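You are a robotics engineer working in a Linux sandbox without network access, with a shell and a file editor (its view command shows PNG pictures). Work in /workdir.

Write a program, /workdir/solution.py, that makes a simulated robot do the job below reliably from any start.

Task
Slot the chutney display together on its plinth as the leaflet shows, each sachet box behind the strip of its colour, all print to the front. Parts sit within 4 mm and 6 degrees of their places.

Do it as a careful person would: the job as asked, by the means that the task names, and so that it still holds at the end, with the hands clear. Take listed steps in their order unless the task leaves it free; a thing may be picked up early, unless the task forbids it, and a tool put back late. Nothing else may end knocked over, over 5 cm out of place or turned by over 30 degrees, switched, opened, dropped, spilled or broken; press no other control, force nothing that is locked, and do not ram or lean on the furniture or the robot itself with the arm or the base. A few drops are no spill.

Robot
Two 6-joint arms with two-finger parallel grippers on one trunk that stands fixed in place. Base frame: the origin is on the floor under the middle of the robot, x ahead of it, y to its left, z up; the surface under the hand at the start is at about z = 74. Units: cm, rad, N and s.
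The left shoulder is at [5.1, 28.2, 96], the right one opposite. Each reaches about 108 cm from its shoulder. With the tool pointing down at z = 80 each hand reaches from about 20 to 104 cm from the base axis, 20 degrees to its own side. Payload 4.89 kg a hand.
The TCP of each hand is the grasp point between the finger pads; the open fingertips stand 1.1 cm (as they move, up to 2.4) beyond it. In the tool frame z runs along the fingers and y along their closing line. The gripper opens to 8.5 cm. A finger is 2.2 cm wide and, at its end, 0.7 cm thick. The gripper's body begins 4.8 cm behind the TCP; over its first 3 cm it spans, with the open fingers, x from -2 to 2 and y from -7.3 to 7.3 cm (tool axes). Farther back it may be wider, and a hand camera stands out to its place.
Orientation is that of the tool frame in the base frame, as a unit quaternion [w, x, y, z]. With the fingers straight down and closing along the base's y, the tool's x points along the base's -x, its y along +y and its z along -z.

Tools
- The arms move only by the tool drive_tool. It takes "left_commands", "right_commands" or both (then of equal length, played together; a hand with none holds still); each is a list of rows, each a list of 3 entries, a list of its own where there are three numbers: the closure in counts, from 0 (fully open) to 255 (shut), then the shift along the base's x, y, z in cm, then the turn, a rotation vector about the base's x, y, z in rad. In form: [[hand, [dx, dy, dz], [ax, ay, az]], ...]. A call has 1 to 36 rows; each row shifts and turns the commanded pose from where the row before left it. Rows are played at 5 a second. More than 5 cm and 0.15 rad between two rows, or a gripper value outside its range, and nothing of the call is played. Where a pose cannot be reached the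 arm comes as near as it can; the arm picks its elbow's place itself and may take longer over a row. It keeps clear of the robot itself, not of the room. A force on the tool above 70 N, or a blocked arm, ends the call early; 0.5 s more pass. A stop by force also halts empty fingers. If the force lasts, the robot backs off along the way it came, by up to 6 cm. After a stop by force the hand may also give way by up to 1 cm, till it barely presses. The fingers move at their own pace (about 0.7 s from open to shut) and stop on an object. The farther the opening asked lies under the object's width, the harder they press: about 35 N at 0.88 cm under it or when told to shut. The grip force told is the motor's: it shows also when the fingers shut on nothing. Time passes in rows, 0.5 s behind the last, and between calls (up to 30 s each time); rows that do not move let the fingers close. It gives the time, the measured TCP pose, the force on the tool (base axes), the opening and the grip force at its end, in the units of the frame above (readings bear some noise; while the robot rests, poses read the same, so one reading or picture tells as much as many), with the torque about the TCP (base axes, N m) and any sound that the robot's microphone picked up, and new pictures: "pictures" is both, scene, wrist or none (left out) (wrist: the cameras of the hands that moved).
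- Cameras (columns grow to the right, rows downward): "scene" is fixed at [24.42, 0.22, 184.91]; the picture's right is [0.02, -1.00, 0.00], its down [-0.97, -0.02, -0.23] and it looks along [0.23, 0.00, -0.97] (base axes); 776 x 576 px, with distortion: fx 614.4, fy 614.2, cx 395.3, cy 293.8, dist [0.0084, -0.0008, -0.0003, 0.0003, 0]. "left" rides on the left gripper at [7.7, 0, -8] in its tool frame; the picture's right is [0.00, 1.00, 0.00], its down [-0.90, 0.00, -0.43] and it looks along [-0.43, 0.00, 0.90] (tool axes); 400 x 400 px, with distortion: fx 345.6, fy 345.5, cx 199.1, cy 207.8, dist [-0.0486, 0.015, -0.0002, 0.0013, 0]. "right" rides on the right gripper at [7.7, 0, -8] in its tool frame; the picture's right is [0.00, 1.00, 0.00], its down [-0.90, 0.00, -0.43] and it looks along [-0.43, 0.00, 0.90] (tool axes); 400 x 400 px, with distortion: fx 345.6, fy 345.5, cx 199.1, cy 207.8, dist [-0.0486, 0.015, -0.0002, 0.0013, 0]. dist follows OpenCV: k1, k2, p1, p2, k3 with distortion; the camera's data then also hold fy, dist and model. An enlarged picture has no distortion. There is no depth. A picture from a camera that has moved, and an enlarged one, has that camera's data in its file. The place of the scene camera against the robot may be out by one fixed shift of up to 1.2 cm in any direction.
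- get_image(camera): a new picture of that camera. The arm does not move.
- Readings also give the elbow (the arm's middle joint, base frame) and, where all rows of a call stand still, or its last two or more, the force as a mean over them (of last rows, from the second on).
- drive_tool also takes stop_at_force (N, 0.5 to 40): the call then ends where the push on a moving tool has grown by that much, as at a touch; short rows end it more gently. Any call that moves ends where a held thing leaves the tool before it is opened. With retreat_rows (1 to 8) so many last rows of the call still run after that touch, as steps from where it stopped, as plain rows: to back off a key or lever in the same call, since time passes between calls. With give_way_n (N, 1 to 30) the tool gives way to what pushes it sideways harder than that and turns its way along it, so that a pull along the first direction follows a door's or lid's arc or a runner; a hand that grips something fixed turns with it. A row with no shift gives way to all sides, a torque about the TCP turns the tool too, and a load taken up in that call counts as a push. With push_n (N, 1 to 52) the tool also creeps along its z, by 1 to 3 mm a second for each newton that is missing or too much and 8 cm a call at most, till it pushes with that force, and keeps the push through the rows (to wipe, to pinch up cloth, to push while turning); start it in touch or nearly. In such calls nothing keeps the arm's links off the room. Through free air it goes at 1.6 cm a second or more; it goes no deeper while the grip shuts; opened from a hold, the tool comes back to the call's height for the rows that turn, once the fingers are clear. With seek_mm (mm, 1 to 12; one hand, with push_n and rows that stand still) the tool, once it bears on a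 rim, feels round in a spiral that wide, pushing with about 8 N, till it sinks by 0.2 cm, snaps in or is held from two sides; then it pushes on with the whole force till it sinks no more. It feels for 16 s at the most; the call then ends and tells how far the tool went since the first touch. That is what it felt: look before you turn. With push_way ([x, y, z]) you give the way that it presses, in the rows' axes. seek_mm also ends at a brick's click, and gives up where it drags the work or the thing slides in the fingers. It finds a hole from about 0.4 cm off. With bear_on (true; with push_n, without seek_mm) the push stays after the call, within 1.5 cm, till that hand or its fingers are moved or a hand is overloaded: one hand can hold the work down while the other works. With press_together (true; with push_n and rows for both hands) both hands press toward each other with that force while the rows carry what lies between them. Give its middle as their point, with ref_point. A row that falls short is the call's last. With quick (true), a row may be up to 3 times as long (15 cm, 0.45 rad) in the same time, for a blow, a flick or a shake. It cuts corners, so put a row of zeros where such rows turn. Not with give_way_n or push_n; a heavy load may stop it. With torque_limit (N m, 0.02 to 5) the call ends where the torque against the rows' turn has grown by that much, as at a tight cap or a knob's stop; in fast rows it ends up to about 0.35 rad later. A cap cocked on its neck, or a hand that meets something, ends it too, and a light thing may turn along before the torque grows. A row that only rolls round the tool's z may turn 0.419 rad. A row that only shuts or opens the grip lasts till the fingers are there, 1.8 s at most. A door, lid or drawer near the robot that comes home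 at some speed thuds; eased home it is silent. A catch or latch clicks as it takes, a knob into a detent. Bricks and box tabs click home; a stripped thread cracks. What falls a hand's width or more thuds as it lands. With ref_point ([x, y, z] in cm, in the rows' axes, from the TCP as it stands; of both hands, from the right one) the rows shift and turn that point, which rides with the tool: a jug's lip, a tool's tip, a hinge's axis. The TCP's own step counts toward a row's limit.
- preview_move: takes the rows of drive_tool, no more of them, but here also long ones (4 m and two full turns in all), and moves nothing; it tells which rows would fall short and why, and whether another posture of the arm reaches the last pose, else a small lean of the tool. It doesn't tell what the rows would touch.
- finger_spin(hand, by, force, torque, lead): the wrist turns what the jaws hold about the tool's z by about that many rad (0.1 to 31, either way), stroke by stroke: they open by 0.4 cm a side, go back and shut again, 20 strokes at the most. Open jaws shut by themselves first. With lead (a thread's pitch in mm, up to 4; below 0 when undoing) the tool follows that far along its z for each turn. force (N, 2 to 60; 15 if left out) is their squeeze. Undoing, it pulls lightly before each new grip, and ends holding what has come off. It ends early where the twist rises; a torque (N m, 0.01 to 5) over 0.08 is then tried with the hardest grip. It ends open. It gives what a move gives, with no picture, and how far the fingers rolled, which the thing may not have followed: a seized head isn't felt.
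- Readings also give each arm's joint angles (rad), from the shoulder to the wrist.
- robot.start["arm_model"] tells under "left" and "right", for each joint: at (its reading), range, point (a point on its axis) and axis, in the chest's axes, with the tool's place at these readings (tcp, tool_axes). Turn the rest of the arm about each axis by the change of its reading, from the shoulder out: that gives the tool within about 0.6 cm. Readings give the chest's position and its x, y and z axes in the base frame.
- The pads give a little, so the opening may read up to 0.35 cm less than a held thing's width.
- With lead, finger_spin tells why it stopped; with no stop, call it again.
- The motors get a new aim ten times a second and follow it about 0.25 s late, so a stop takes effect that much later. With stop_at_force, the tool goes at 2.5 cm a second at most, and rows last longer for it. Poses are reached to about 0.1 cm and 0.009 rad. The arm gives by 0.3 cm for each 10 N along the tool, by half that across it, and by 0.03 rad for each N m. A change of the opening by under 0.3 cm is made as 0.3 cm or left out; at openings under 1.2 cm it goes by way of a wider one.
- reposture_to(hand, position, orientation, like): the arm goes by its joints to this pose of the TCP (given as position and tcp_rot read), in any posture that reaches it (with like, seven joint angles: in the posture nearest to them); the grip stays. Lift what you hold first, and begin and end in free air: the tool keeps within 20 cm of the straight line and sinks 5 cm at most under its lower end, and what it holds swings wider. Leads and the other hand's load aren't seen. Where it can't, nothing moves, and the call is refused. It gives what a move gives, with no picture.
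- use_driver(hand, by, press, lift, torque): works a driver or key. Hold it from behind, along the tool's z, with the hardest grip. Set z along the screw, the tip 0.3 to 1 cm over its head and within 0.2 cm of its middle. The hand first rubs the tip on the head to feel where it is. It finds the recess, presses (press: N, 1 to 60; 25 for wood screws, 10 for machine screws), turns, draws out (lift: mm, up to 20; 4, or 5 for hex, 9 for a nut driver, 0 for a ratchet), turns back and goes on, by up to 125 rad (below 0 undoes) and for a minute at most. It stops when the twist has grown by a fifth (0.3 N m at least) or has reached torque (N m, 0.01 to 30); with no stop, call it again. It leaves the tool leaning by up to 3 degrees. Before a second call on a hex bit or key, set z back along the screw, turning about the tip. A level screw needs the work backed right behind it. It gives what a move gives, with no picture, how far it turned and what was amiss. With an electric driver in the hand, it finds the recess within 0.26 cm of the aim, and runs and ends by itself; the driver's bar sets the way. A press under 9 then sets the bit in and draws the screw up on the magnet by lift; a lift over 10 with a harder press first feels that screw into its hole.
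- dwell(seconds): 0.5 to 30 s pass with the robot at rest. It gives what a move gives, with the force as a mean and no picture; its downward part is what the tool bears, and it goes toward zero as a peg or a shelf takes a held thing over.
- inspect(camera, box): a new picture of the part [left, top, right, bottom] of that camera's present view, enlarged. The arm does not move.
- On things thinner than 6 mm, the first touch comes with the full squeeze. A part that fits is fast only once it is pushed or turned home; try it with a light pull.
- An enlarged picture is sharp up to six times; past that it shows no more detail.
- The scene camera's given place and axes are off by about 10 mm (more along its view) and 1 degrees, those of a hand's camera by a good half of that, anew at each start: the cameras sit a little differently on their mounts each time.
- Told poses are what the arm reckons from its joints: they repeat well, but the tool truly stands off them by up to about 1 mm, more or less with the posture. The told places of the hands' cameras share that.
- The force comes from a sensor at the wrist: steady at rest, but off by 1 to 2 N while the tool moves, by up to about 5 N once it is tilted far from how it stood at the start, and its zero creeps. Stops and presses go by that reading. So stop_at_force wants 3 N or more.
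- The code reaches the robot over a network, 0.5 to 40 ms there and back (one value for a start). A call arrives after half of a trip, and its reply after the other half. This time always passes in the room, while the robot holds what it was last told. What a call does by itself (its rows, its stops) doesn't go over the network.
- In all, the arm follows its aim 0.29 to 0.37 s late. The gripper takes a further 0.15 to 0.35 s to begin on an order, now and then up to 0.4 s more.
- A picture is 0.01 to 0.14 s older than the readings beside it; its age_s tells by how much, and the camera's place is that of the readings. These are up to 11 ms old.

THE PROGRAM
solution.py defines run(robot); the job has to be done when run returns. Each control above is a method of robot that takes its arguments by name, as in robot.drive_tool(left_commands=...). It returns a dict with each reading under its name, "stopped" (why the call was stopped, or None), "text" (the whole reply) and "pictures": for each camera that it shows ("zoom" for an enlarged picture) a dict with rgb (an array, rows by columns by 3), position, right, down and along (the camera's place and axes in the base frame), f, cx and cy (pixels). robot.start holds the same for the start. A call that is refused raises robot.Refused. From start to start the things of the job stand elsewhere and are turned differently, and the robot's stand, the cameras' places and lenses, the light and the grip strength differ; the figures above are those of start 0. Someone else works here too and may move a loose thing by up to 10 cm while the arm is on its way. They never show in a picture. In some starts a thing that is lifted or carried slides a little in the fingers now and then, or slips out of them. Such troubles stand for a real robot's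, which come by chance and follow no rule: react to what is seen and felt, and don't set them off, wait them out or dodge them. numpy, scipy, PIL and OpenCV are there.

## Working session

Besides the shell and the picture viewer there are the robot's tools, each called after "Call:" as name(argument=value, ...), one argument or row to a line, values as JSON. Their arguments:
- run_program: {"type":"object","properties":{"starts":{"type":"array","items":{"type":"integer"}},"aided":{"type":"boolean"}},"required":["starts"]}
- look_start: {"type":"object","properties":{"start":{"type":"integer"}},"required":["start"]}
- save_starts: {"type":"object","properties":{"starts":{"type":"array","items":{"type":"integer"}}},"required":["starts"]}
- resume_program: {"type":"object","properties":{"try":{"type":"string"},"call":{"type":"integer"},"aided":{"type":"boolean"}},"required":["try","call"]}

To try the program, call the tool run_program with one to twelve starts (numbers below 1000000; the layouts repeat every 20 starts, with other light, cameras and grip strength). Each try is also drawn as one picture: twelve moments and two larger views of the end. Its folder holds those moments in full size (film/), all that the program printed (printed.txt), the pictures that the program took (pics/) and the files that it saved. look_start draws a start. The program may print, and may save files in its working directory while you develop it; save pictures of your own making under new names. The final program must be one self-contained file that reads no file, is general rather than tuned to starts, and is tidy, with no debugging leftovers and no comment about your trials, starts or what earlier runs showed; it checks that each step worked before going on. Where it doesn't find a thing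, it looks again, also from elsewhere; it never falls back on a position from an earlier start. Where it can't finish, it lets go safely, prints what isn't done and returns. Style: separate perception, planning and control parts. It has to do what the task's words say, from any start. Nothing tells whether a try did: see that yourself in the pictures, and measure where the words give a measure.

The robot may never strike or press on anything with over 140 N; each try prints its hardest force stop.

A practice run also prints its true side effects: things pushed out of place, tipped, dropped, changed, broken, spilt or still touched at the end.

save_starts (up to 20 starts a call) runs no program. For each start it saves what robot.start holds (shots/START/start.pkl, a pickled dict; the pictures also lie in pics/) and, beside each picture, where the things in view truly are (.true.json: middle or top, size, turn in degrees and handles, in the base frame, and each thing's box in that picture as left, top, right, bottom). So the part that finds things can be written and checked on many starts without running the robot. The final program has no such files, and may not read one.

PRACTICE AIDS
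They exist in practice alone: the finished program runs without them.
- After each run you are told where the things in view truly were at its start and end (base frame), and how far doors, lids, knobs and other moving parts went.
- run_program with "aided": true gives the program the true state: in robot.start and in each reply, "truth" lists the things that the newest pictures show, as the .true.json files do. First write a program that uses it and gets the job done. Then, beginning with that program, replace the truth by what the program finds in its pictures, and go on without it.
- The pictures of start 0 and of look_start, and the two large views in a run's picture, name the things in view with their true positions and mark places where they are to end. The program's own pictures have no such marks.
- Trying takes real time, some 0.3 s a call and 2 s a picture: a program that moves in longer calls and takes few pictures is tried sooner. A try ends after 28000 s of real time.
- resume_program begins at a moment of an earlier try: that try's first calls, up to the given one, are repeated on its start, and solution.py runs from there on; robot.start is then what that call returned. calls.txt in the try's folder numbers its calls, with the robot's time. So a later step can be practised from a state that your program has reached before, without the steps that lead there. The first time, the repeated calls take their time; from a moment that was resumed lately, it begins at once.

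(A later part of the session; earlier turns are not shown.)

```bash
cd /workdir && cat src/35_fallen.py src/40_planning.py
```

```text
# ---- Parts that have fallen ----

ANY_PLAY = (0.6, 0.6, 0.6, 0.06, 0.06, 0.06)


def unexplained(view, colour, scene, table):
    """For each pixel: 1 where it has the colour and no known body accounts for that, -1 where it lacks it."""
    mask = cv2.morphologyEx((view.likeness(colour) > 0.4).astype(np.uint8), cv2.MORPH_CLOSE, disc(3))
    known = np.zeros_like(mask)
    alike = [body for body in scene if body.colour == colour]
    known[rows, columns] = ~view.sees(view.cast(np.column_stack([columns, rows]), table), alike)
    return np.where(mask, 1.0 - cv2.dilate(known, disc(2)), -1.0).astype(np.float32)


class Silhouettes:
    """Rates poses of a part near a spot by how much unexplained colour they cover in some views."""

    SPAN = (56, 56, 26)  # of the room that is searched, in cells of 1 cm

    def __init__(self, views, part, scene, spot):
        self.views, self.shape = views, part.kind.shape
        self.rng = np.random.default_rng(0)
        self.corner = spot - np.array(self.SPAN) * (0.5, 0.5, 0)
        self.cells = self.corner + np.indices(self.SPAN).reshape(3, -1).T + 0.5
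        self.visible = [view.sees(self.cells, scene) for view in views]
        self.worth = [unexplained(view, part.colour, scene, spot[2]) for view in views]
        solid = self.shape.prisms[0]
        self.middle = (solid.lower + solid.upper) / 2
        points, areas = np.array(list(solid.patches(0.7 if self.shape is FLAG else 1.2))).transpose(1, 0, 2)
        coloured = self.shape.coat(*points.T) if self.shape.coat else slice(None)
        self.points, self.areas = points[coloured], areas[coloured]

    def _worth_at(self, k, points):
        pixels = np.clip(self.views[k].project(points) + 0.5, 0, self.views[k].size - 1).astype(int)
        return self.worth[k][pixels[..., 1], pixels[..., 0]]

    def likely_cells(self):
        """The cells that show the colour in the most views."""
        votes = sum(visible * self._worth_at(k, self.cells) for k, visible in enumerate(self.visible))
        return self.cells[votes >= min(votes.max(), 0.7 * len(self.views))]

    def rate(self, middles, turns):
        """Scores poses, each given by the middle of the coloured solid and a rotation."""
        back = turns.as_matrix().transpose(0, 2, 1)
        points = middles[:, None] + (self.points - self.middle) @ back
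        cells = np.ravel_multi_index((points - self.corner).astype(int).T, self.SPAN, mode="clip").T
        scores = 0
        for k, view in enumerate(self.views):
            eyes = np.einsum("nij,nj->ni", back, view.eye - middles)
            facing = eyes @ self.areas.T - ((self.points - self.middle) * self.areas).sum(1)
            worth = np.where(self.visible[k][cells], self._worth_at(k, points), -0.05)
            scores += (np.maximum(facing, 0) * worth).sum(1) / np.linalg.norm(eyes, axis=1) ** 3
        lowest = middles[:, 2] + ((self.shape.corners - self.middle) @ back)[..., 2].min(1)
        return scores - 0.01 * np.maximum(self.corner[2] - 0.7 - lowest, 0)

    def score(self, T):
        return self.rate(apply(T, [self.middle]), Rotation.from_matrix([T[:3, :3]]))[0]

    def improve(self, turns, sway):
        """The best poses that come of these rotations, put at likely cells and changed at random.

        sway tells how freely they turn about their three axes.
        """
        brood = 30
        middles = self.rng.choice(self.likely_cells(), len(turns))
        scores = self.rate(middles, turns)
        for keep, step in zip([40] * 4 + [16] * 6 + [6] * 12, np.geomspace(2.0, 0.1, 22)):
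            parents = np.repeat(np.argsort(-scores)[:keep], brood)
            noise = self.rng.normal(0, step, (len(parents), 6)) * (self.rng.random((len(parents), 6)) < 0.5)
            noise[::brood] = 0
            middles = middles[parents] + noise[:, :3]
            turns = turns[parents] * Rotation.from_rotvec(noise[:, 3:] * sway)
            scores = self.rate(middles, turns)
            best = scores.reshape(keep, brood).argmax(1) + brood * np.arange(keep)
            middles, turns, scores = middles[best], turns[best], scores[best]
        log("   silhouettes", 1000 * np.sort(scores)[::-1])  #DEV
        return [pose(middles[k], turns[k].as_rotvec()) @ pose(-self.middle) for k in np.argsort(-scores)]

    def search(self, last):
        """Up to three likely poses: one that is tipped no more than the last known one, and two that lie any way."""
        count = 2000
        alike = (Rotation.from_rotvec(self.rng.normal(0, (0.03, 0.03, 0.2), (count, 3)))
                 * Rotation.from_matrix(last[:3, :3]))
        toppled = alike * Rotation.from_rotvec(self.rng.uniform(-2, 2, (count, 1)) * (1, 0, 0))
        tumbled = Rotation.from_quat(self.rng.normal(size=(count, 4)))
        poses = self.improve(alike, 0.02)[:1]
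        for T in self.improve(Rotation.concatenate([toppled, tumbled]), (0.2, 0.1, 0.1)):
            if len(poses) < 3 and not any(same_spot(self.shape, T, other, 1.5) for other in poses):
                poses.append(T)
        return poses


def twins(shape):
    """The turns of a shape that leave the silhouette of its coloured solid about the same."""
    if shape is RIB:
        return [np.eye(4)]
    solid = shape.prisms[0]
    middle = (solid.lower + solid.upper) / 2
    count = 12 if shape is FLAG else 2
    return [pose(middle, (0, 2 * np.pi * k / count, 0)) @ flip @ pose(-middle)
            for k in range(count) for flip in (np.eye(4), HALF_TURN)]


def print_agrees(views, body, scene):
    """From 1, where the views show print on the body's front only, to -1, where they show it on its back."""
    if body.shape.print_area is None or body.shape is FLAG:
        return 0
    seen = [print_share(view, body, scene) for view in views]
    votes = [1 if (share > 0.04) == front else -1 for share, front in filter(None, seen)]
    return np.mean(votes) if votes else 0


def levelled(body, levels):
    """The body laid flat on the face that is nearly at the bottom, and on the nearest of these levels if one is near."""
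    T, shape = body.pose, body.shape
    axis = np.abs(T[2, :3]).argmax()
    middle = body.centre
    T = pose(middle, np.cross(T[:3, axis] * np.sign(T[2, axis]), UP)) @ pose(-middle) @ T
    drop = min(np.array(levels) - apply(T, shape.corners)[:, 2].min(), key=abs)
    play = np.r_[ANY_PLAY[:3], np.where(np.arange(3) == axis, ANY_PLAY[3:], 0.002)]
    if abs(drop) < 0.35:
        T, play[axis] = raised(T, drop), 0.01
    return Body(shape, body.colour, Joint(T, play))


def locate(views, part, last, scene, spot):
    """The body of a part that lies any way up near a spot on the table, or None. last is its last known pose."""
    shape, silhouettes = part.kind.shape, Silhouettes(views, part, scene, spot)
    poses = silhouettes.search(last)
    fullest = max(0.002, *map(silhouettes.score, poses))

    def evidence(guess, reaches):
        matches = fit(views, [guess], scene, reaches)
        return sum(2 * match.hits - match.count for match in matches), support(matches, guess)[0]

    guesses = [Body(shape, part.colour, Joint(T @ twin, ANY_PLAY)) for T in poses for twin in twins(shape)
               if silhouettes.score(T @ twin) > 0.2 * fullest]
    guesses = sorted(guesses, key=lambda guess: evidence(guess, (12, 8)), reverse=True)[:8]
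    rated = []
    for free in guesses:
        free.chain[0].loosen(ANY_PLAY)
        for level in (False, True):
            guess = levelled(free, spot[2] + np.array([0, TREADS.rest, STAND_TOP, PLINTH_TOP])) if level else free
            weight, share = evidence(guess, (7, 5, 3, 2))
            cover = silhouettes.score(guess.pose) / fullest
            turned = np.linalg.norm(difference(last, guess.pose)[3:])
            log("      guess %.2f/%d cover %.2f print %.1f turned %.1f" % (share, weight, cover, print_agrees(views, guess, scene), turned), guess.centre, level)  #DEV
            if share > 0.57 and weight > 50 and cover > 0.3:
                likelihood = 0.5 + 0.5 * cover + 0.2 * print_agrees(views, guess, scene) + 0.25 * level - 0.08 * turned
                rated.append((weight * likelihood, guess))
    if not rated:
        return None
    return max(rated, key=lambda entry: entry[0])[1]


def patches_of(view, colour, scene, table):
    """The spots on the table where the view shows a patch of the colour that no known body accounts for."""
    mask = (unexplained(view, colour, scene, table) > 0.5).astype(np.uint8)
    _, _, stats, middles = cv2.connectedComponentsWithStats(cv2.morphologyEx(mask, cv2.MORPH_OPEN, disc(2)))
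    spots = view.cast(middles[1:], table)
    areas = stats[1:, cv2.CC_STAT_AREA] * (np.linalg.norm(spots - view.eye, axis=1) / view.focal[0]) ** 2
    return list(spots[areas > 8])


def find_stand(views, slot, table, scene):
    """The stand, from the pose of a board in any one of its slots; None where the views do not show it."""
    guesses = [Body(STAND, "wood", Joint(upright(*slot[:2, 3], table, yaw_of(slot)) @ pose((0, y, 0)),
                                         (0.5, 0.5, 0.01, 0.001, 0.001, 0.03))) for y in STAND_SLOTS]
    top = np.array([point for point, area in STAND.prisms[0].patches(1.0) if area[2] > 0])
    shares = np.zeros(len(guesses))
    for (k, guess), view in itertools.product(enumerate(guesses), views):
        points = apply(guess.pose, top)
        wood = sample(view.likeness("wood"), view.project(points)[None])[0]
        shares[k] += np.mean(view.sees(points, scene) * (wood - 0.2)) / len(views)
    log("   stand", shares)  #DEV
    stand = guesses[shares.argmax()]
    fit(views, [stand], scene, (8, 5, 3, 2))
    return stand if shares.max() > 0.05 else None


# ======================================================================================
# Planning
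# ======================================================================================

FULLY_OPEN = 8.53
POINTING_DOWN = pose(turn=(0, np.pi, 0))
CAMERA_PLACE = np.array([7.7, 0.0, -8.0])
CAMERA_SLANT = np.radians(25.5)  # between the camera's line of sight and the fingers
CAMERA = Shape([block((6.3, 10.5), (-2.0, 2.0), (-12.0, -6.8))], spacing=1.0)
WRIST_RADIUS = 6.5
HOVER = 1.5  # a part is lined up this far over where it first touches the display
MOST_HEADING, MOST_TILT = np.radians(160), np.radians(56)
DRIVE_STEP = np.array([0.1, 0.1, 0.1, np.radians(0.5)])  # of x, y, z and heading


def finger_reach(opening):
    """How far the fingertips stand beyond the TCP."""
    return np.interp(opening, (3.5, 4.6, 5.8, FULLY_OPEN), (2.4, 2.25, 2.0, 1.2))


@functools.lru_cache(maxsize=None)
def gripper_shape(opening):
    """The gripper in the tool frame."""
    pad, tip = opening / 2, finger_reach(opening)
    knuckle, level = min(6.4 + 0.3 * pad, 7.2), -6.0 - 0.6 * pad
    finger = np.array([(pad, tip), (pad + 0.65, tip), (pad + 0.7, tip - 0.55), (pad + 1.3, tip - 0.7),
                       (pad + 1.3, tip - 3.6), (pad, tip - 3.6)])
    link = np.array([(pad, tip - 3.6), (pad + 1.3, tip - 3.6), (pad + 3.0, tip - 4.3), (knuckle, level),
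                     (knuckle, level - 0.8), (3.5, -9.5), (0.4, -8.0)])
    prisms = [Prism(outline * (side, 1), 0, -half, half)
              for outline, half in ((finger, 1.1), (link, 1.95)) for side in (1, -1)]
    return Shape(prisms + [block((-2, 2), (-3, 3), (-7.5, -4.8)), block((-3.8, 3.8), (-4.3, 4.3), (-26, -7.5))])


def hand_shapes(opening):
    return gripper_shape(round(opening, 1)), CAMERA


def hand_points(opening):
    return np.vstack([shape.points for shape in hand_shapes(opening)])


def backed(T, distance):
    """The tool pose drawn back along the fingers."""
    return T @ pose((0, 0, -distance))


def reach_ahead(tool, opening):
    """The greatest x that the hand or the wrist behind it comes to."""
    return max(apply(tool, hand_points(opening))[:, 0].max(), backed(tool, 30)[0, 3] + WRIST_RADIUS)


def tool_pose(position, heading=0.0, tilt=(0.0, 0.0)):
    """The tool pointing down with its camera looking along the heading, then tilted about a level axis."""
    return pose(position, (*tilt, 0)) @ upright(0, 0, 0, heading) @ POINTING_DOWN


def tool_angles(T):
    """The heading and the tilt of a tool pose, as one array."""
    axis = np.cross(-UP, T[:3, 2])
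    tilt = axis / max(np.linalg.norm(axis), 1e-9) * np.arccos(np.clip(-T[2, 2], -1, 1))
    return np.r_[yaw_of(pose(turn=-tilt) @ T @ POINTING_DOWN), tilt[:2]]


def workable(T):
    """Whether the wrist is well within its range at this tool pose."""
    heading, *tilt = tool_angles(T)
    return abs(heading) < MOST_HEADING and np.linalg.norm(tilt) < MOST_TILT


def viewpoint(target, heading, slant, distance, floor):
    """The tool pose whose camera looks at the target, slanted from the vertical along the heading.

    It stands farther off than the distance where the fingers would else be lower than the floor.
    """
    across = np.array([np.sin(heading), -np.cos(heading)])
    T = tool_pose((0, 0, 0), heading, across * (slant - CAMERA_SLANT))
    sight = np.array([np.sin(slant) * np.cos(heading), np.sin(slant) * np.sin(heading), -np.cos(slant)])
    from_camera = -T[:3, :3] @ CAMERA_PLACE
    distance = max(distance, (floor + 2 - target[2] - from_camera[2]) / np.cos(slant))
    return shifted(T, target - distance * sight + from_camera)


def inspection_poses(body, floor):
    """Tool poses that show a part's top and one of its long faces, best first."""
    heading = wrap(2 * yaw_of(body.pose) + np.pi) / 2
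    choices = ((0, 22), (0, 16), (0, -20), (40, 25), (-40, 25), (90, 10), (-90, 10))
    return [viewpoint(body.centre, heading + np.radians(turn), np.radians(slant), 34, floor) for turn, slant in choices]


def watching_poses(side, part, place, plinth_yaw, floor):
    """Tool poses from which the arm on this side sees a part go into its place, best first."""
    target = apply(place, part.kind.shape.centre * (1, 1, 0.6)) + 0.5 * part.kind.entry * UP
    slant = np.radians(58 if part.kind in (HEADERS, FLAGS) else 50)
    angles = (72, 85, 95) if part.kind is RIBS else (48, 60, 72, 85)
    return [viewpoint(target, plinth_yaw + np.pi / 2 - side * np.radians(angle), slant - steeper, distance, floor)
            for distance, steeper in ((42, 0), (48, 0), (38, 0.2)) for angle in angles]


def by_corner(shape, depth, play):
    """The poses, relative to its seat, by which a board goes into a groove hardly longer than itself.

    It goes in by one corner, well inside the groove, is slid up to the groove's end and only then is levelled.
    """
    corner, end = np.array([shape.lower[0], 0, 0]), -0.15 - play
    stages = ((0.25 + play, HOVER, 2.5), (0.25 + play, 0.5, 2.5), (0.25 + play, -0.55, 2.5), (end, -0.55, 2.5),
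              (end, -0.55, 0), (0, -0.1 - depth, 0))
    return [pose(corner + (x, 0, depth + z), (0, -np.radians(tip), 0)) @ pose(-corner) for x, z, tip in stages]


def way_in(kind):
    """The poses, relative to its place, by which a part goes in: from where it hovers to just below its seat.

    A tread comes down well in front of the next step and is then moved back.
    """
    if kind is RIBS:
        return by_corner(RIB, kind.entry, 0.0)
    front = -0.6 if kind is TREADS else 0
    return [pose((0, y, z)) for y, z in ((front, kind.entry + HOVER), (0, kind.entry + 0.5), (0, -0.1))]


def way_home(kind):
    """The same for the holder in which the part came."""
    if kind in (STRIPS, HEADERS):
        return by_corner(kind.shape, STAND_TOP - kind.rest, 0.1)
    return [pose((0, 0, z)) for z in (kind.sunk + HOVER, kind.sunk + 0.5, 0)]


def nearest_first(bodies, spot):
    return sorted(bodies, key=lambda body: np.linalg.norm(body.centre - spot))


def highest_near(start, end, radius, obstacles):
    """The highest point of the obstacles within a radius of a level path."""
    way = end[:2] - start[:2]
    highest = -np.inf
    for body in obstacles:
        points = apply(body.pose, body.shape.points)
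        share = np.clip((points[:, :2] - start[:2]) @ way / max(way @ way, 1e-9), 0, 1)
        near = np.linalg.norm(points[:, :2] - start[:2] - share[:, None] * way, axis=1) < radius
        highest = points[near, 2].max(initial=highest)
    return highest


def route(start, goal, height):
    """Poses that lead up to the height, across at no less than that, and down to the goal."""
    return [raised(T, max(height - T[2, 3], 0)) for T in (start, goal)] + [goal]


def up_and_over(start, goal):
    """The route that makes its level move at the height of its higher end."""
    return route(start, goal, max(start[2, 3], goal[2, 3]))


def whole_steps(start, goal):
    """The tool pose nearest to the goal whose position and heading lie whole steps of the drive from the start's."""
    a, b = (np.r_[T[:3, 3], tool_angles(T)] for T in (start, goal))
    b[:4] = a[:4] + np.round((b - a)[:4] / DRIVE_STEP) * DRIVE_STEP
    return tool_pose(b[:3], b[3], b[4:])


def steps_between(start, goal, pace, turn):
    """Tool poses from start to goal, at most `pace` and `turn` apart; the heading never passes the wrist's limit."""
    a, b = (np.r_[T[:3, 3], tool_angles(T)] for T in (start, goal))
    count = int(np.ceil(max(np.linalg.norm((b - a)[:3]) / pace, np.linalg.norm((b - a)[3:]) / turn) - 1e-6))
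    return [tool_pose(p[:3], p[3], p[4:]) for p in np.linspace(a, b, count + 1)[1:]]


def swept(points, start, goal):
    """Where points given in the tool frame lie, from the TCP, while the tool turns from one pose to the other."""
    return np.vstack([points @ T[:3, :3].T for T in [start, goal] + steps_between(start, goal, np.inf, 0.3)])
```

```bash
cd /workdir && cat src/45_grasps.py src/50_control.py
```

```text
# ---- Grasps ----

SHIFTS = (0, 2.2, -2.2)  # of a grip along the part
SHALLOW_BITE, DEEP_BITE = 1.4, 3.0
REGRASP_COST = 2.0

# Where a part that lies on its face can be gripped across: points between the pads, closing direction, width.
CROSSWISE = {
    RIBS: ([(-8.6, 0, 2.95)], UP, 5.9),
    STRIPS: ([(x, 0, 3.0) for x in (-9.2, -4.5, 4.5, 9.2)], UP, 6.0),
    BOXES: ([(x, 0, 2.8) for x in (-5, -2.2, 2.2, 5)], UP, 5.6),
    FLAGS: ([(0, 0, z) for z in (7, 9, 11)], np.array([1.0, 0, 0]), 0.8),
}


@dataclass(frozen=True, eq=False)
class Grasp:
    """A way to take a part. Its poses are the tool's, in the part's frame."""
    way: list         # by which the open fingers come to the part as it lies
    grip: np.ndarray  # once the part is held
    width: float      # of the part between the pads
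    opening: float    # of the fingers on their way
    depth: float      # how far the part stands up between them
    cost: float       # how much worse it is than the plainest grasp
    final: bool       # whether the part can be set into its place so

    @property
    def ready(self):
        return backed(self.way[0], self.depth + 2.5)

    @property
    def tips(self):
        return apply(self.grip, finger_reach(self.width) * UP)


def pinch(tips, along, across, width):
    """The tool pose with its fingertips at a point, pointing along one direction and closing across the other."""
    return pose_from_axes(tips - finger_reach(width) * along, np.cross(across, along), across, along)


def grasps_from_above(kind, shifts=(0,), lift=0.0):
    """The usual grasps, with the camera over either end. For tight rows there are narrower ones too."""
    ways = [(kind.width + 2.2, 0, 0)]  # opening, step aside, lean about the part's length
    if kind is BOXES:
        ways = [(3.9, 0, 0)] + [(3.3, aside, 0) for aside in (0, -0.1, 0.1)]
    elif kind is TREADS:
        ways = [(5.9, 0, 0)] + [(5.4, 0, lean) for lean in (0, 0.1, -0.1)]
    x, y, z = np.add(kind.grip, lift * UP)
    depth = (STEP_HEIGHTS[-1] + BOARD if kind is RIBS else kind.shape.upper[2]) - z
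    for rank, (opening, aside, lean) in enumerate(ways):
        for shift, end in itertools.product((0,) if kind is FLAGS else shifts, (1, -1)):
            tips = pose((shift + (x * end if x < 0 else x), y, z), (lean, 0, 0))
            grip = tips @ pinch(np.zeros(3), -UP, (0, -end, 0), kind.width)
            yield Grasp([shifted(grip, (0, aside, 0))], grip, kind.width, opening, depth,
                        0.1 * (rank + abs(shift)), True)


def grasps_by_faces(shape):
    """Grasps of a flat part by its two faces, from all round its outline."""
    size = shape.upper - shape.lower
    normal, width = np.eye(3)[size.argmin()], size.min()
    for angle, offset in itertools.product(np.arange(8) * np.pi / 4, (0, 2.2, -2.2, 4.5, -4.5, 7, -7, 9, -9)):
        along = Rotation.from_rotvec(angle * normal).apply((1, 0, 0))
        beside = np.cross(normal, along)
        line = shape.centre + offset * beside + np.arange(-16, 16, 0.1)[:, None] * along
        line = line[shape.distance(line) < 0.05]
        for bite, side in itertools.product((DEEP_BITE, SHALLOW_BITE) if len(line) else (), (1, -1)):
            tips = line[0] + bite * along
            pad = np.array([tips - a * along + b * beside for a in (0.1, 0.6, 1.1) for b in (-0.9, -0.3, 0.3, 0.9)])
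            if np.mean(shape.distance(pad) < 0.05) > 0.7:
                grip = pinch(tips, along, side * normal, width)
                cost = 0.06 * np.linalg.norm(tips - shape.centre) + 0.2 * (DEEP_BITE - bite)
                for extra in (2.0, 1.1):
                    yield Grasp([grip], grip, width, width + extra, bite, cost + 0.3 * (2.0 - extra), False)


def grasps_by_edges(kind):
    """Grasps across a part's breadth, from over either face."""
    points, across, width = CROSSWISE[kind]
    length = np.cross((0, 1, 0), across)
    leans = (0, 0.15, -0.15, 0.3, -0.3) if kind in (RIBS, STRIPS) else (0,)
    for point, face, side, beyond, lean in itertools.product(points, (1, -1), (1, -1), (1.05, 0.25, 0.1), leans):
        along = np.array([0.0, face, 0.0])
        grip = pose(point, lean * length) @ pinch(beyond * along, along, side * across, width)
        cost = 0.06 * np.linalg.norm(point - kind.shape.centre) + 2 * abs(lean) + 0.1 / (0.1 + beyond)
        yield Grasp([grip], grip, width, width + 1.4, beyond + kind.shape.thickness / 2, cost, False)


def scoops(shape, grasp):
    """Variants of a shallow grasp by the faces for a board that lies too flat for it.

    The fingers come in steeper than the board lies. The lower one raises the near edge till both are in line.
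    """
    along, across = grasp.grip[:3, 2], grasp.grip[:3, 1]
    for top, slant in itertools.product((1, -1), np.radians((20, 35, 45, 55))):
        near = grasp.tips - grasp.depth * along - top * across * BOARD / 2
        far = near + along * ((shape.points - near) @ along).max()
        arc = [pose(far, angle * top * np.cross(across, along)) @ pose(-far) for angle in np.linspace(0, slant, 6)]
        opening = (BOARD + grasp.depth * np.sin(slant)) / np.cos(slant) + 1
        last = arc[-1] @ grasp.grip @ pose((0, top * (opening - BOARD) / 2, 0))
        way = [shifted(last, apply(T, near) - apply(arc[-1], near)) for T in arc]
        yield Grasp([way[0] @ pose((0, -0.3 * top, 0))] + way, grasp.grip, BOARD, opening, grasp.depth,
                    grasp.cost + 0.5 + 1.5 * slant, along[2] < -0.99 and abs(near[0]) < 2.5)


@functools.lru_cache(maxsize=None)
def all_grasps(kind):
    """The grasps of a part that lies any way up. What a tread lies on is not known, so the tips stay above that."""
    shape = kind.shape
    grasps = list(grasps_from_above(kind, SHIFTS, -kind.grip[2] if kind is TREADS else 0.0))
    by_faces = [] if kind is FLAGS else list(grasps_by_faces(shape))
    for grasp in by_faces:
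        plain = grasp.depth == SHALLOW_BITE and grasp.opening > 2 and np.abs(grasp.grip[:3, 2]).max() > 0.99
        if plain and kind in (STRIPS, HEADERS):
            grasps += scoops(shape, grasp)
    return grasps + by_faces + (list(grasps_by_edges(kind)) if kind in CROSSWISE else [])


def gaps(tool, opening, obstacles):
    """Yields how far the hand is from each obstacle."""
    for body, shape in itertools.product(obstacles, hand_shapes(opening)):
        yield gap(shape, tool, body.shape, body.pose)


def plan_grasps(kind, body, place, obstacles, side):
    """Ways for the arm on this side to take a stored body and set it at the place, best first.

    Of those with room enough, the plainest comes first, with the camera away from the other arm.
    """
    rated = []
    for grasp in grasps_from_above(kind):
        tool, set_down = body.pose @ grasp.way[0], place @ grasp.grip
        room = min(gaps(tool, grasp.opening, obstacles), default=np.inf)
        if room > 0.05 and workable(tool) and workable(set_down):
            rated.append(((-min(room, 0.3), grasp.cost, side * set_down[1, 0] < -0.5), grasp))
    return [grasp for _, grasp in sorted(rated, key=lambda entry: entry[0])]


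def crowds(board, strip):
    """Whether a taller board leaves the hand no room to take the strip."""
    grasp = next(grasps_from_above(STRIPS))
    return min(gaps(strip.pose @ grasp.grip, grasp.opening, [board])) < 0.3


class Site:
    """The room in which a hand works: over the table and among known bodies.

    Other things may stand beyond its sides (the least and the greatest y), and a wall beyond its back.
    """

    def __init__(self, table, sides, back, obstacles):
        self.table, self.sides, self.back, self.obstacles = table, sides, back, obstacles

    def overstep(self, tool, opening):
        """How far the low part of the hand reaches out at the sides; infinite where the arm passes the back."""
        if reach_ahead(tool, opening) > self.back:
            return np.inf
        points = apply(tool, hand_points(opening))
        low = points[points[:, 2] < self.table + 22, 1]
        return np.maximum(self.sides[0] - low, low - self.sides[1]).max(initial=0)

    def clear(self, tools, opening, margin, further=()):
        """Whether the hand keeps the margin at all these poses, from some further bodies too."""
        points = hand_points(opening)
        return all(apply(tool, points)[:, 2].min() > self.table + margin
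                   and all(room > margin for room in gaps(tool, opening, [*further, *self.obstacles]))
                   for tool in tools)

    def allows(self, grasp, body, margin):
        """Whether the hand can come down to the body for this grasp, and shut."""
        way, ready = [body.pose @ T for T in grasp.way], body.pose @ grasp.ready
        coming = [way[0], backed(way[0], 1.5), ready] + [raised(ready, height) for height in (4, 9, 15)]
        return (self.clear(coming, grasp.opening, margin, [body]) and self.clear(way[2::2], grasp.opening, margin)
                and self.clear([backed(way[-1], 0.2)], grasp.width, 0.1))


def plan_rescues(kind, body, place, site, failed):
    """Yields grasps that have room by a body that lies any way up, best first. Failed ones count against their like."""
    rated = []
    for grasp in all_grasps(kind):
        tool = body.pose @ grasp.way[0]
        if workable(tool):
            cost = (grasp.cost + np.linalg.norm(tool_angles(tool)[1:]) + 0.25 * site.overstep(tool, grasp.opening)
                    + REGRASP_COST * (not fit_to_set(grasp, place))
                    + sum(np.linalg.norm(grasp.tips - other.tips) < 3 for other in failed))
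            rated += [(cost, 0.35, grasp), (cost + 0.7, 0.08, grasp)]
    for cost, margin, grasp in sorted(rated, key=lambda entry: entry[0]):
        if cost < 12 and site.allows(grasp, body, margin):
            if fit_to_set(grasp, place) or any(plan_handovers(kind, grasp, grasp.grip, place, side) for side in (1, -1)):
                yield grasp


def fit_to_set(grasp, place):
    return grasp.final and workable(place @ grasp.grip)


def plan_handovers(kind, grasp, tool, place, side):
    """Ways to pass on a part that the hand on this side holds with the tool at this pose in the part's frame.

    Each is the other hand's grasp, and the part's pose about the middle between the hands. These slant in
    from their own sides. The best comes first.
    """
    rated = []
    hand = [Body(shape, None, Joint(tool)) for shape in hand_shapes(grasp.width + 1.5)]
    for taking in grasps_from_above(kind, SHIFTS):
        grip = taking.grip
        if taking.opening > kind.width + 1 and fit_to_set(taking, place) and 0.85 > tool[:3, 2] @ grip[:3, 2] > -0.37:
            room = min(min(gaps(backed(grip, distance), taking.opening, hand)) for distance in (0, 4))
            up = -unit(tool[:3, 2] + grip[:3, 2])
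            left = side * unit(grip[:3, 2] - tool[:3, 2])
            middle = pose_from_axes((tool + grip)[:3, 3] / 2, np.cross(left, up), left, up)
            for turn in (0, 0.45, -0.45):
                T = upright(0, 0, 0, turn) @ inverse(middle)
                if room > 0.8 and workable(T @ tool) and workable(T @ grip):
                    rated.append((taking.cost + abs(turn) - 0.3 * min(room, 2.5), taking, T))
    return [entry[1:] for entry in sorted(rated, key=lambda entry: entry[0])]


def plan_drags(body, site):
    """Yields ways to slide a body along under the shut fingertips, the shortest first.

    Each is the tool's poses at the start and at the end, and the body as it then lies.
    """
    shape, T = body.shape, body.pose
    length = unit(T[:3, np.abs(T[2, :3]).argmin()] * (1, 1, 0))
    ways = [Rotation.from_rotvec(np.radians(angle) * UP).apply(length) for angle in (0, 180, 90, -90, 45, -45, 135, -135)]
    points = apply(T, shape.points)
    under = np.array([[*body.centre[:2], points[:, 2].min() - 0.6]])
    plumb = body.centre + np.arange(12, -1, -0.05)[:, None] * UP
    tips = plumb[shape.distance(apply(inverse(T), plumb)).argmin()]

    def buried(spots):
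        return sum((other.shape.distance(apply(inverse(other.pose), spots)) == 0).sum() for other in site.obstacles)

    for distance, way in itertools.product((3, 4.5, 6.5, 9, 12), ways):
        rubs = [buried(points + step * way + 0.25 * UP) for step in np.arange(0, distance + 0.1, 0.5)]
        if max(rubs) > rubs[0] + 2 or buried(under + (distance + 1.5) * way) < buried(under):
            continue
        for heading in np.radians((0, 90, -90, 45, -45)):
            start = backed(tool_pose(tips, heading), finger_reach(0))
            middle, end = (shifted(start, share * distance * way) for share in (0.5, 1))
            if site.overstep(end, 0) < 1 and site.clear([raised(start, 8), start, middle, end], 0, 0.1):
                yield start, end, Body(shape, body.colour, Joint(shifted(T, distance * way)))
                break


# ======================================================================================
# Control
# ======================================================================================

TRAVEL, CARRY, APPROACH, CREEP = 4.5, 3.0, 0.5, 0.25  # cm a row
COUNTS_PER_CM = 255 / FULLY_OPEN
MOST_ROWS = 36


class Setback(Exception):
    """A step did not work out."""


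class OutOfReach(Setback):
    """An arm cannot get to where a step needs it."""


@dataclass
class Load:
    """A part in the hand."""
    part: Part
    body: Body          # rides with the tool
    grasp: Grasp
    origin: np.ndarray  # where it was gripped
    home: np.ndarray    # where it stood in its holder

    @property
    def in_hand(self):
        return chain_pose(self.body.chain[1:])


class Arm:
    """One arm with its gripper and its camera. Both arms share the dict of readings."""

    def __init__(self, robot, readings, name):
        self.robot, self.readings, self.name = robot, readings, name
        self.side = 1 if name == "left" else -1
        self.aim = self.pose
        self.closure = 0
        self.load, self.lost_hold = None, False
        self.mount = Joint(np.eye(4))
        self.tint = None
        self.first_view = View(robot.start["pictures"][name], self.mount)
        self.first_pose = self.pose

    @property
    def pose(self):
        w, x, y, z = self.readings[f"{self.name}_tcp_rot"]
        return pose(self.readings[f"{self.name}_position"], Rotation.from_quat([x, y, z, w]).as_rotvec())

    @property
    def width(self):
        return self.readings[f"{self.name}_width"]

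    @property
    def force(self):
        return np.array(self.readings[f"{self.name}_contact_force"])

    @property
    def holding(self):
        """Whether the fingers press on something as wide as the load."""
        width = self.load.grasp.width
        pressing = self.readings[f"{self.name}_grip_force"] > 2 and not self.lost_hold
        return pressing and 0.4 * width < self.width < width + 0.3

    def check_load(self):
        """Takes the load's body along to where the tool is, and makes sure that it is still held."""
        self.load.body.chain[0].T = self.pose
        if not self.holding:
            raise Setback("it slipped out of the fingers")

    def grip(self, part, grasp, home):
        """Shuts the fingers on a part, which becomes the load."""
        self.set_opening(grasp.width - part.kind.squeeze_across(grasp.width))
        body = held(part, self.pose, inverse(grasp.grip))
        self.load = Load(part, body, grasp, body.pose, home)
        if not self.holding:
            self.wait(2)
        log("gripped", self.width, self.readings[f"{self.name}_grip_force"], self.force)  #DEV

    def release(self, farther=3.0):
        """Opens the fingers a little and draws them back off the load."""
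        load, self.load = self.load, None
        self.set_opening(max(load.grasp.width, self.width) + load.part.kind.slack)
        self.move([backed(self.aim, load.grasp.depth + farther)], APPROACH, guard=8)

    def carrying(self, in_hand, goal):
        """The tool pose that brings a held part's foot to the goal's with no further turn."""
        return shifted(self.aim, (goal - self.pose @ in_hand)[:3, 3])

    def _rows(self, goals, pace, turn):
        rows, last = [], self.aim
        for goal in goals:
            for step in steps_between(last, whole_steps(last, goal), pace, turn):
                rows.append([self.closure, (step - last)[:3, 3].tolist(), turn_of(step @ inverse(last)).tolist()])
                last = step
        return rows, last

    def _still(self, count):
        return [[self.closure, [0, 0, 0], [0, 0, 0]]] * count

    def _play(self, rows, **options):
        for first in range(0, len(rows), MOST_ROWS):
            try:
                reply = self.robot.drive_tool(**{f"{self.name}_commands": rows[first:first + MOST_ROWS]}, **options)
            except self.robot.Refused as refusal:
                raise Setback(f"a move was refused ({refusal})")
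            self.readings.update(reply)
            if reply["stopped"]:
                self.lost_hold |= "left the tool" in reply["stopped"]
                log(self.name, "stopped:", reply["stopped"][:70], reply[f"{self.name}_position"], reply[f"{self.name}_contact_force"], self.width)  #DEV
                return False
        return True

    def can_reach(self, goals):
        rows, _ = self._rows(goals, pace=60, turn=0.8)
        return not rows or "short" not in self.robot.preview_move(**{f"{self.name}_commands": rows})["text"]

    def move(self, goals, pace=TRAVEL, guard=None):
        """Goes through the poses, stopping at a touch of `guard` N. Returns whether it got to the last."""
        rows, last = self._rows(goals, pace, turn=0.12)
        if not rows:
            return True
        finished = self._play(rows + self._still(2), **({"stop_at_force": guard} if guard else {}))
        miss = difference(last, self.pose)
        shift, turn = np.linalg.norm(miss[:3]), np.linalg.norm(miss[3:])
        # The tilt is carried on from the command, so that the drive's rounding of it does not add up.
        sent, reached = tool_angles(last), tool_angles(self.pose)
        log("   tilt", np.degrees(sent - reached), finished)  #DEV
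        tilt = sent[1:] if np.linalg.norm((sent - reached)[1:]) < DRIVE_STEP[3] else reached[1:]
        self.aim = tool_pose(self.pose[:3, 3], reached[0], tilt)
        return finished and shift < 0.6 and turn < 0.03

    def feel_in(self, force):
        """Presses down and feels round in a small spiral for the opening."""
        self._play(self._still(2), push_n=force, push_way=[0, 0, -1], seek_mm=3)
        log("feel", self.readings["text"][:self.readings["text"].find("time")][:300].replace("\n", " "), self.pose[:3, 3] - self.aim[:3, 3])  #DEV
        self.aim = shifted(self.aim, (self.pose - self.aim)[:3, 3])

    def rub(self, shift, force):
        """Moves the tool sideways while it presses along its fingers."""
        rows, _ = self._rows([shifted(self.aim, shift)], APPROACH, turn=0.12)
        self._play(rows + self._still(2), push_n=force)
        self.aim = shifted(self.aim, (self.pose - self.aim)[:3, 3])

    def go(self, goals, pace=TRAVEL):
        """A move through free air, which has to arrive."""
        if not self.move(goals, pace):
            raise Setback(f"the {self.name} arm did not get where it was sent")

    def set_opening(self, opening):
        closure = int(np.clip(round((FULLY_OPEN - opening) * COUNTS_PER_CM), 0, 255))
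        if closure != self.closure:
            self.closure, self.lost_hold = closure, False
            self._play(self._still(2))

    def wait(self, seconds):
        self.readings.update(self.robot.dwell(seconds=seconds))

    def outline(self):
        """The gripper as a body that may hide things."""
        return Body(gripper_shape(round(max(self.width, 0), 1)), None, Joint(self.pose))

    def picture(self, points=None):
        """A new picture, enlarged on the points if these fill only a part of it."""
        if points is not None:
            pixels = self.first_view.project(apply(self.first_pose @ inverse(self.pose), points))
            size = self.first_view.size
            half = max(np.ptp(pixels, axis=0).max() / 2 + 18, 70)
            if half < 0.43 * size.min():
                middle = np.clip((pixels.min(0) + pixels.max(0)) / 2, half, size - half)
                box = [int(value) for value in np.r_[middle - half, middle + half]]
                return truth_note(self.robot.inspect(camera=self.name, box=box))["pictures"]["zoom"]  #DEV
                return self.robot.inspect(camera=self.name, box=box)["pictures"]["zoom"]
        return truth_note(self.robot.get_image(camera=self.name))["pictures"][self.name]  #DEV
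        return self.robot.get_image(camera=self.name)["pictures"][self.name]
```

```bash
cd /workdir && sed -n 1,400p src/60_job.py
```

```text
# ======================================================================================
# The job
# ======================================================================================

TABLE_GUESS = 74.0
FIRST_BACK = 70.0     # the greatest x to which an arm may come till the kit has been seen
BEHIND_PLINTH, BEHIND_KIT = 27.0, 10.0  # and from then on
CLEAR_HEIGHT = 24.0   # over the table: an empty hand travels at least this high
SURVEY_HEIGHT = 40.0
SURVEY_SPOTS = ((44, -5), (36, -32), (36, 30), (54, -40), (56, 30), (26, -5), (26, 26), (70, 34),
                (66, -28), (26, -35), (44, 10), (62, 0), (44, -52), (44, 48))
CALIBRATION_VIEWS = ((0, 25, 42), (0, 2, 34), (-70, 24, 37), (40, 24, 37), (-25, 42, 42))  # heading, slant, distance
HANDOVER_SPOTS = ((46, 0), (54, 0), (38, 0))
HEAVIEST_PART = 3.5
DRAG_FORCE = 4.0
ATTEMPTS = 6
NUDGES = ((0, 0), (0, 0), (0.12, 0), (-0.12, 0), (0, -0.12), (0, 0.12))

# How far things may be from where they are expected: three shifts and three turns.
PLINTH_PLAY = (0.25, 0.25, 0.15, 0.0005, 0.0005, 0.008)
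SEATED_PLAY = {
    RIBS: (0.04, 0.03, 0.02, 0.012, 0.001, 0.002),
    BOXES: (0.15, 0.1, 0.03, 0.002, 0.002, 0.008),
    FLAGS: (0.05, 0.05, 0.03, 0.03, 0.03, 0.04),
    **dict.fromkeys((TREADS, STRIPS, HEADERS), (0.15, 0.1, 0.03, 0.015, 0.002, 0.008)),
}
UNSEATED_PLAY = (0.4, 0.4, 0.4, 0.04, 0.04, 0.04)
OWN_VIEW_PLAY = (0.02, 0.02, 0.04, 0.0005, 0.0005, 0.0005)
OTHER_VIEW_PLAY = (0.12, 0.12, 0.12, 0.002, 0.002, 0.002)
HANDOVER_PLAY = (0.3, 0.3, 0.3, 0.02, 0.02, 0.02)


class PlinthMoved(Setback):
    """The display is not where it was."""


@dataclass(eq=False)
class Stray:
    """A part that is neither in its holder nor known to be in its place."""
    part: Part
    body: Body        # where it was last known to be
    home: np.ndarray  # where it stood in its holder
    views: list = ()  # those that show it there; none while it is lost


class Job:
    """What is known of the table, and the steps that build the display."""

    def __init__(self, robot):
        readings = dict(robot.start)
        self.left, self.right = (Arm(robot, readings, name) for name in ("left", "right"))
        self.plinth = self.stand = self.sides = None
        self.back = FIRST_BACK
        self.loose, self.strays = [], []
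        self.placed, self.homes = {}, {}
        self.setbacks, self.tried = 0, []  # with the present part

    # ---- What stands where ----

    @property
    def table(self):
        return self.plinth.pose[2, 3] if self.plinth else TABLE_GUESS

    @property
    def display(self):
        return ([self.plinth] if self.plinth else []) + list(self.placed.values())

    @property
    def scene(self):
        return self.display + self.loose + [stray.body for stray in self.strays if stray.views]

    @property
    def floor(self):
        """The height under which a looking hand does not go."""
        return max([self.table + CLEAR_HEIGHT] + [body.corners[:, 2].max() + 2 for body in self.scene])

    def loose_like(self, part):
        return list(filter(part.looks_like, self.loose))

    def site(self, body):
        """The room for a hand that works on the body."""
        others = [other for other in self.scene + [self.stand] if other and other is not body]
        return Site(self.table, self.sides, self.back, nearest_first(others, body.centre))

    def near(self, body):
        """The loose body and its neighbours."""
        return [other for other in self.loose if np.linalg.norm(other.centre - body.centre) < 9]

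    def missing(self):
        """For each sort of part that is still needed but not located, one such part and their number."""
        needed = {}
        for part in PARTS:
            if part not in self.placed:
                needed.setdefault((part.kind, part.colour), []).append(part)
        known = self.loose + [stray.body for stray in self.strays]
        counts = [(parts[0], len(parts) - sum(map(parts[0].looks_like, known))) for parts in needed.values()]
        return [(part, count) for part, count in counts if count > 0]

    def rib_offsets(self, part):
        """How far each rib is out, through its lean and its play, where the part meets it."""
        _, y, z = part.place[:3, 3]
        points = [np.array([x, y, z + part.kind.entry]) for x in RIB_PLACES]
        return np.array([apply(self.placed[rib].chain[1].T @ inverse(rib.place), point) - point
                         for rib, point in zip(PARTS, points)])

    def place_of(self, part):
        """Where the part belongs now: what the ribs carry goes with them."""
        if part.kind in (RIBS, FLAGS):
            return self.plinth.pose @ part.place
        offsets = self.rib_offsets(part)
        return self.plinth.pose @ shifted(part.place, (offsets.min(0) + offsets.max(0)) * (0.5, 0.5, 0))

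    # ---- Getting about ----

    def other(self, arm):
        return self.right if arm is self.left else self.left

    def path_to(self, arm, goal):
        top = highest_near(arm.aim[:3, 3], goal[:3, 3], 12, self.scene)
        lowest = swept(hand_points(0), arm.aim, goal)[:, 2].min()
        return route(arm.aim, goal, max(self.table + CLEAR_HEIGHT, top + 2) + 0.6 - lowest)

    def travel(self, arm, goals):
        """Takes an empty hand to the first of the poses that it can reach and that has room behind it."""
        for goal in goals:
            if reach_ahead(goal, FULLY_OPEN) > self.back:
                continue
            if np.all(np.abs(difference(goal, arm.aim)) < (0.15,) * 3 + (0.015,) * 3):
                return
            self.make_room(self.other(arm), goal, 19)
            path = self.path_to(arm, goal)
            if arm.can_reach(path):
                return arm.go(path)
        raise OutOfReach(f"the {arm.name} arm could not reach")

    def descend(self, arm, goal):
        """Takes an empty hand to over the goal, and down to it with care."""
        self.make_room(self.other(arm), goal)
        arm.go(self.path_to(arm, goal)[:2])
        if not arm.move([goal], APPROACH, guard=6):
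            raise Setback("the hand touched something on its way down")

    def arms_for(self, spot):
        """Both arms, the one on the spot's side first."""
        beside = spot[1] - self.plinth.centre[1]
        left = spot[1] > 5 if abs(beside) < 17 else beside > 0
        return (self.left, self.right) if left else (self.right, self.left)

    def park(self, arm):
        arm.go(self.path_to(arm, tool_pose((42, 46 * arm.side, self.table + SURVEY_HEIGHT))))

    def make_room(self, arm, spot, distance=34):
        """Parks an empty hand that is near the spot or beyond it."""
        offset = arm.aim[:2, 3] - spot[:2, 3]
        if not arm.load and (np.linalg.norm(offset) < distance or offset[1] * arm.side < 0):
            self.park(arm)

    def look(self, arm, points=None):
        other = self.other(arm)
        screens = [arm.outline(), other.outline(), Body(CAMERA, None, Joint(other.pose))]
        return View(arm.picture(points), arm.mount, screens, arm.tint)

    def survey_views(self):
        """Yields views of the table from one spot after the other."""
        for x, y in SURVEY_SPOTS:
            arm = self.left if y > 0 else self.right
            goal = tool_pose((min(x, self.back - 10), y, self.table + SURVEY_HEIGHT))
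            self.make_room(self.other(arm), goal, 28)
            if arm.can_reach(self.path_to(arm, goal)):
                self.travel(arm, [goal])
                arm.set_opening(FULLY_OPEN)
                yield self.look(arm)

    def views_round(self, spot):
        """Views of a spot on the table from all round."""
        arm, other = self.arms_for(spot)
        self.make_room(other, pose(spot), 45)
        arm.set_opening(FULLY_OPEN)
        views = []
        for heading in np.radians((-120, -60, 0, 60, 120)):
            with contextlib.suppress(OutOfReach):
                self.travel(arm, [viewpoint(spot + 3 * UP, heading, np.radians(slant), 42, self.floor)
                                  for slant in (30, 18)])
                views.append(self.look(arm))
        return views

    # ---- Finding things ----

    def set_up(self):
        """Finds the plinth and calibrates both hand cameras on it."""
        for arm in (self.left, self.right):
            self.travel(arm, [tool_pose((44, 22 * arm.side, self.table + SURVEY_HEIGHT))])
        for view in self.survey_views():
            self.plinth = find_plinth(view, TABLE_GUESS)
            if self.plinth:
                self.back = self.plinth.centre[0] + BEHIND_PLINTH
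                if all(self.calibrate(arm) for arm in (self.right, self.left)):
                    return
            self.plinth, self.back = None, FIRST_BACK
        raise Setback("the plinth was not found")

    def calibrate(self, arm):
        self.make_room(self.other(arm), self.plinth.pose, 45)
        views = []
        for heading, slant, distance in CALIBRATION_VIEWS:
            target = apply(self.plinth.pose, (0, 0, PLINTH_TOP))
            self.travel(arm, [viewpoint(target, np.radians(heading * arm.side + turn), np.radians(slant), distance,
                                        self.floor) for turn in (0, 20, -20, 45, -45)])
            views.append(self.look(arm))
        self.travel(arm, [tool_pose(self.plinth.pose[:3, 3] + (3, 0, PLINTH_TOP + 6))])
        views.append(self.look(arm))
        arm.mount.T = np.eye(4)
        arm.tint = np.median([view.tint for view in views], axis=0)
        ok = calibrate(views, arm.mount, self.plinth)  #DEV
        log("calibrated", arm.name, ok, difference(np.eye(4), arm.mount.T), show(self.plinth)); return ok  #DEV
        return calibrate(views, arm.mount, self.plinth)

    def search(self, view):
        """Adds the missing parts that the view shows to the loose ones."""
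        self.loose += find(view, self.missing(), self.table, self.scene)
        log("search: missing", [(p.name, n) for p, n in self.missing()])  #DEV

    def survey(self, part=None):
        """Looks over the table till this part, or else every part, is located."""
        for view in self.survey_views():
            self.search(view)
            if not self.missing() or (part and self.loose_like(part)):
                return

    def resurvey(self, spot):
        """Forgets the loose parts round a spot and finds them anew. Those that no longer stand count as strays."""
        forgotten = [body for body in self.loose if np.linalg.norm(body.centre - spot) < 32]
        self.loose = [body for body in self.loose if body not in forgotten]
        self.survey()
        for part, count in self.missing():
            for body in nearest_first(filter(part.looks_like, forgotten), spot)[:count]:
                self.strays.append(Stray(part, body, body.pose))

    def mislaid(self, part, body):
        """The setback for a loose body that is not as it was seen. After an earlier setback it counts as a stray."""
        if self.setbacks:
            self.loose.remove(body)
            self.strays.append(Stray(part, body, body.pose))
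        self.resurvey(body.centre)
        return Setback("it was no longer where it had been seen")

    def inspect(self, arm, part, body):
        """Looks at a loose part afresh, measures it and reads which way its print faces. Returns the view.

        After repeated setbacks it looks from elsewhere.
        """
        arm.set_opening(FULLY_OPEN)
        self.make_room(self.other(arm), body.pose)
        goals = inspection_poses(body, self.floor)
        self.travel(arm, goals[self.setbacks // 2:] + goals)
        near = self.near(body)
        view = self.look(arm, np.vstack([other.corners for other in near]))
        found = refit([view], near, self.scene, (12, 8, 5, 3, 2))
        log("inspect", show(body), body in found, len(found), len(near))  #DEV
        if body not in found:
            raise self.mislaid(part, body)
        if body.shape.print_area and not face_print_forward(view, body, self.scene):
            raise Setback("its print could not be made out")
        return view

    def leads(self, stray):
        """Yields spots where a stray part may lie: under where it was last, then wherever its colour shows."""
        yield stray.body.centre
        for view in self.survey_views():
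            spots = [spot for spot in patches_of(view, stray.part.colour, self.scene, self.table) if spot[0] < self.back]
            yield from sorted(spots, key=lambda spot: np.linalg.norm(spot - stray.body.centre))

    def relocate(self, stray, spot, again=True):
        """Looks for a stray part from all round a spot, and again from round the part if it lies well off that."""
        spot = np.r_[spot[:2], self.table]
        views = self.views_round(spot)
        if len(views) < 2:
            return
        if stray.part.kind in (RIBS, STRIPS, HEADERS):
            self.stand = find_stand(views, stray.home, self.table, self.scene) or self.stand
        obstacles = self.site(stray.body).obstacles
        keep("locate", stray.part, stray.body.pose, views, obstacles, spot, _TRUTH)  #DEV
        body = locate(views, stray.part, stray.body.pose, obstacles, spot)
        log("LOCATED", stray.part.name, body and show(body), body and truth_error(self, body))  #DEV
        if body is None:
            return
        stray.body = body
        if again and np.linalg.norm((body.centre - spot)[:2]) > 12:
            return self.relocate(stray, body.centre, again=False)
        stray.views = views
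        near = [other for other in self.loose if np.linalg.norm(other.centre - body.centre) < 16]
        for other in near:
            other.chain[0].loosen(lies_loose(other.shape))
        matches = fit(views, near + [body], obstacles, (7, 5, 3, 2))
        dump("relocate", views[::2], matches)  #DEV

    def seek(self, stray):
        """Finds out how a stray part lies. One that has landed in its place is added to the display."""
        stray.views, searched = [], []
        for spot in self.leads(stray):
            if all(np.linalg.norm((spot - other)[:2]) > 12 for other in searched):
                searched.append(spot)
                self.relocate(stray, spot)
            if stray.views or len(searched) == ATTEMPTS:
                break
        miss = difference(self.place_of(stray.part), stray.body.pose)
        if stray.views and np.linalg.norm(miss[:3]) < 1 and np.linalg.norm(miss[3:]) < 0.12:
            watcher, other = self.arms_for(stray.body.centre)
            self.watch(watcher, stray.part)
            views, stray.views = stray.views, []
            if not self.accept(other, stray):
                stray.views = views

    def follow_plinth(self):
        """Finds the display again after it has been moved."""
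        for view in self.survey_views():
            if follow_display(view, self.display):
                return
        raise Setback("the plinth was not found again")

    # ---- Picking up ----

    def choose(self, part):
        """The loose body to use for this part."""
        if not any(map(part.looks_like, self.loose + [stray.body for stray in self.strays])):
            self.survey(part)
        if not self.loose_like(part):
            raise Setback("it was not found")
        return min(self.loose_like(part), key=lambda body: body.centre[0])

    def reaches(self, arm, body, grasp):
        return arm.can_reach(self.path_to(arm, body.pose @ grasp.ready) + [body.pose @ T for T in grasp.way])

    def grasp_for(self, arm, part, body):
        """The best grasp of a stored body that the arm can reach."""
        obstacles = [other for other in self.scene if other is not body]
        for grasp in plan_grasps(part.kind, body, self.place_of(part), obstacles, arm.side):
            if self.reaches(arm, body, grasp):
                return grasp
        raise OutOfReach("no grasp of it has room and is in reach")

    def close_in(self, arm, body, grasp):
        """Brings the open fingers from just before the body to where they grip it."""
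        log("grasp", show(body), "opening %.1f" % grasp.opening, "width %.1f" % grasp.width, grasp.tips, grasp.final, len(grasp.way), np.degrees(tool_angles(body.pose @ grasp.way[0])))  #DEV
        arm.set_opening(grasp.opening)
        arm.go([body.pose @ grasp.ready])
        if not arm.move([body.pose @ T for T in grasp.way], APPROACH, guard=6):
            raise Setback("the fingers touched something on their way in")

    def lift(self, arm, unloaded):
        """Lifts what has just been gripped clear of its holder. unloaded is the force from before the grip."""
        arm.check_load()
        gripped, axis = arm.aim, arm.load.origin[:3, 2]
        free = arm.move([shifted(gripped, 3 * (axis if axis[2] > 0.99 else UP))], APPROACH, guard=12)
        log("lifted", free, arm.force - unloaded, arm.width)  #DEV
        mishap(self, arm, "lifted")  #DEV
        arm.check_load()
        if not free or (unloaded - arm.force)[2] > HEAVIEST_PART:
            arm.move([gripped], CREEP, guard=12)
            self.let_go(arm)
            raise Setback("it did not come free")

    def pick(self, arm, part, body):
        """Takes a part out of its holder."""
        wide = self.inspect(arm, part, body)
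        grasp = self.grasp_for(arm, part, body)
        arm.set_opening(grasp.opening)
        self.travel(arm, [body.pose @ grasp.ready])
        wide.chain[0].loosen(OTHER_VIEW_PLAY)
        if body not in refit([wide, self.look(arm)], self.near(body), self.scene, (6, 4, 3, 2)):
            raise self.mislaid(part, body)
        grasp = self.grasp_for(arm, part, body)
        self.close_in(arm, body, grasp)
        unloaded = arm.force
        arm.grip(part, grasp, upright(*body.pose[:3, 3], yaw_of(body.pose)))
        self.loose.remove(body)
        self.lift(arm, unloaded)

    def rescue_plan(self, stray, body):
        """An arm and the best grasp in its reach for a stray part that lies like the body, or None."""
        grasps = plan_rescues(stray.part.kind, body, self.place_of(stray.part), self.site(stray.body), self.tried)
        for grasp in itertools.islice(grasps, 12):
            for arm in self.arms_for(body.centre):
                if self.reaches(arm, body, grasp):
                    return arm, grasp
        return None

    def drag(self, stray):
        """Slides a stray part to where it can be gripped."""
        for start, end, moved in plan_drags(stray.body, self.site(stray.body)):
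            arms = [arm for arm in self.arms_for(moved.centre) if arm.can_reach(self.path_to(arm, start) + [end])]
            log("   drag?", (end - start)[:3, 3], len(arms))  #DEV
            if arms and self.rescue_plan(stray, moved):
                arm = arms[0]
                arm.set_opening(0)
                self.descend(arm, raised(start, 1))
                stray.body, stray.views = moved, []
                arm.move([raised(start, -1)], CREEP, guard=3)
```

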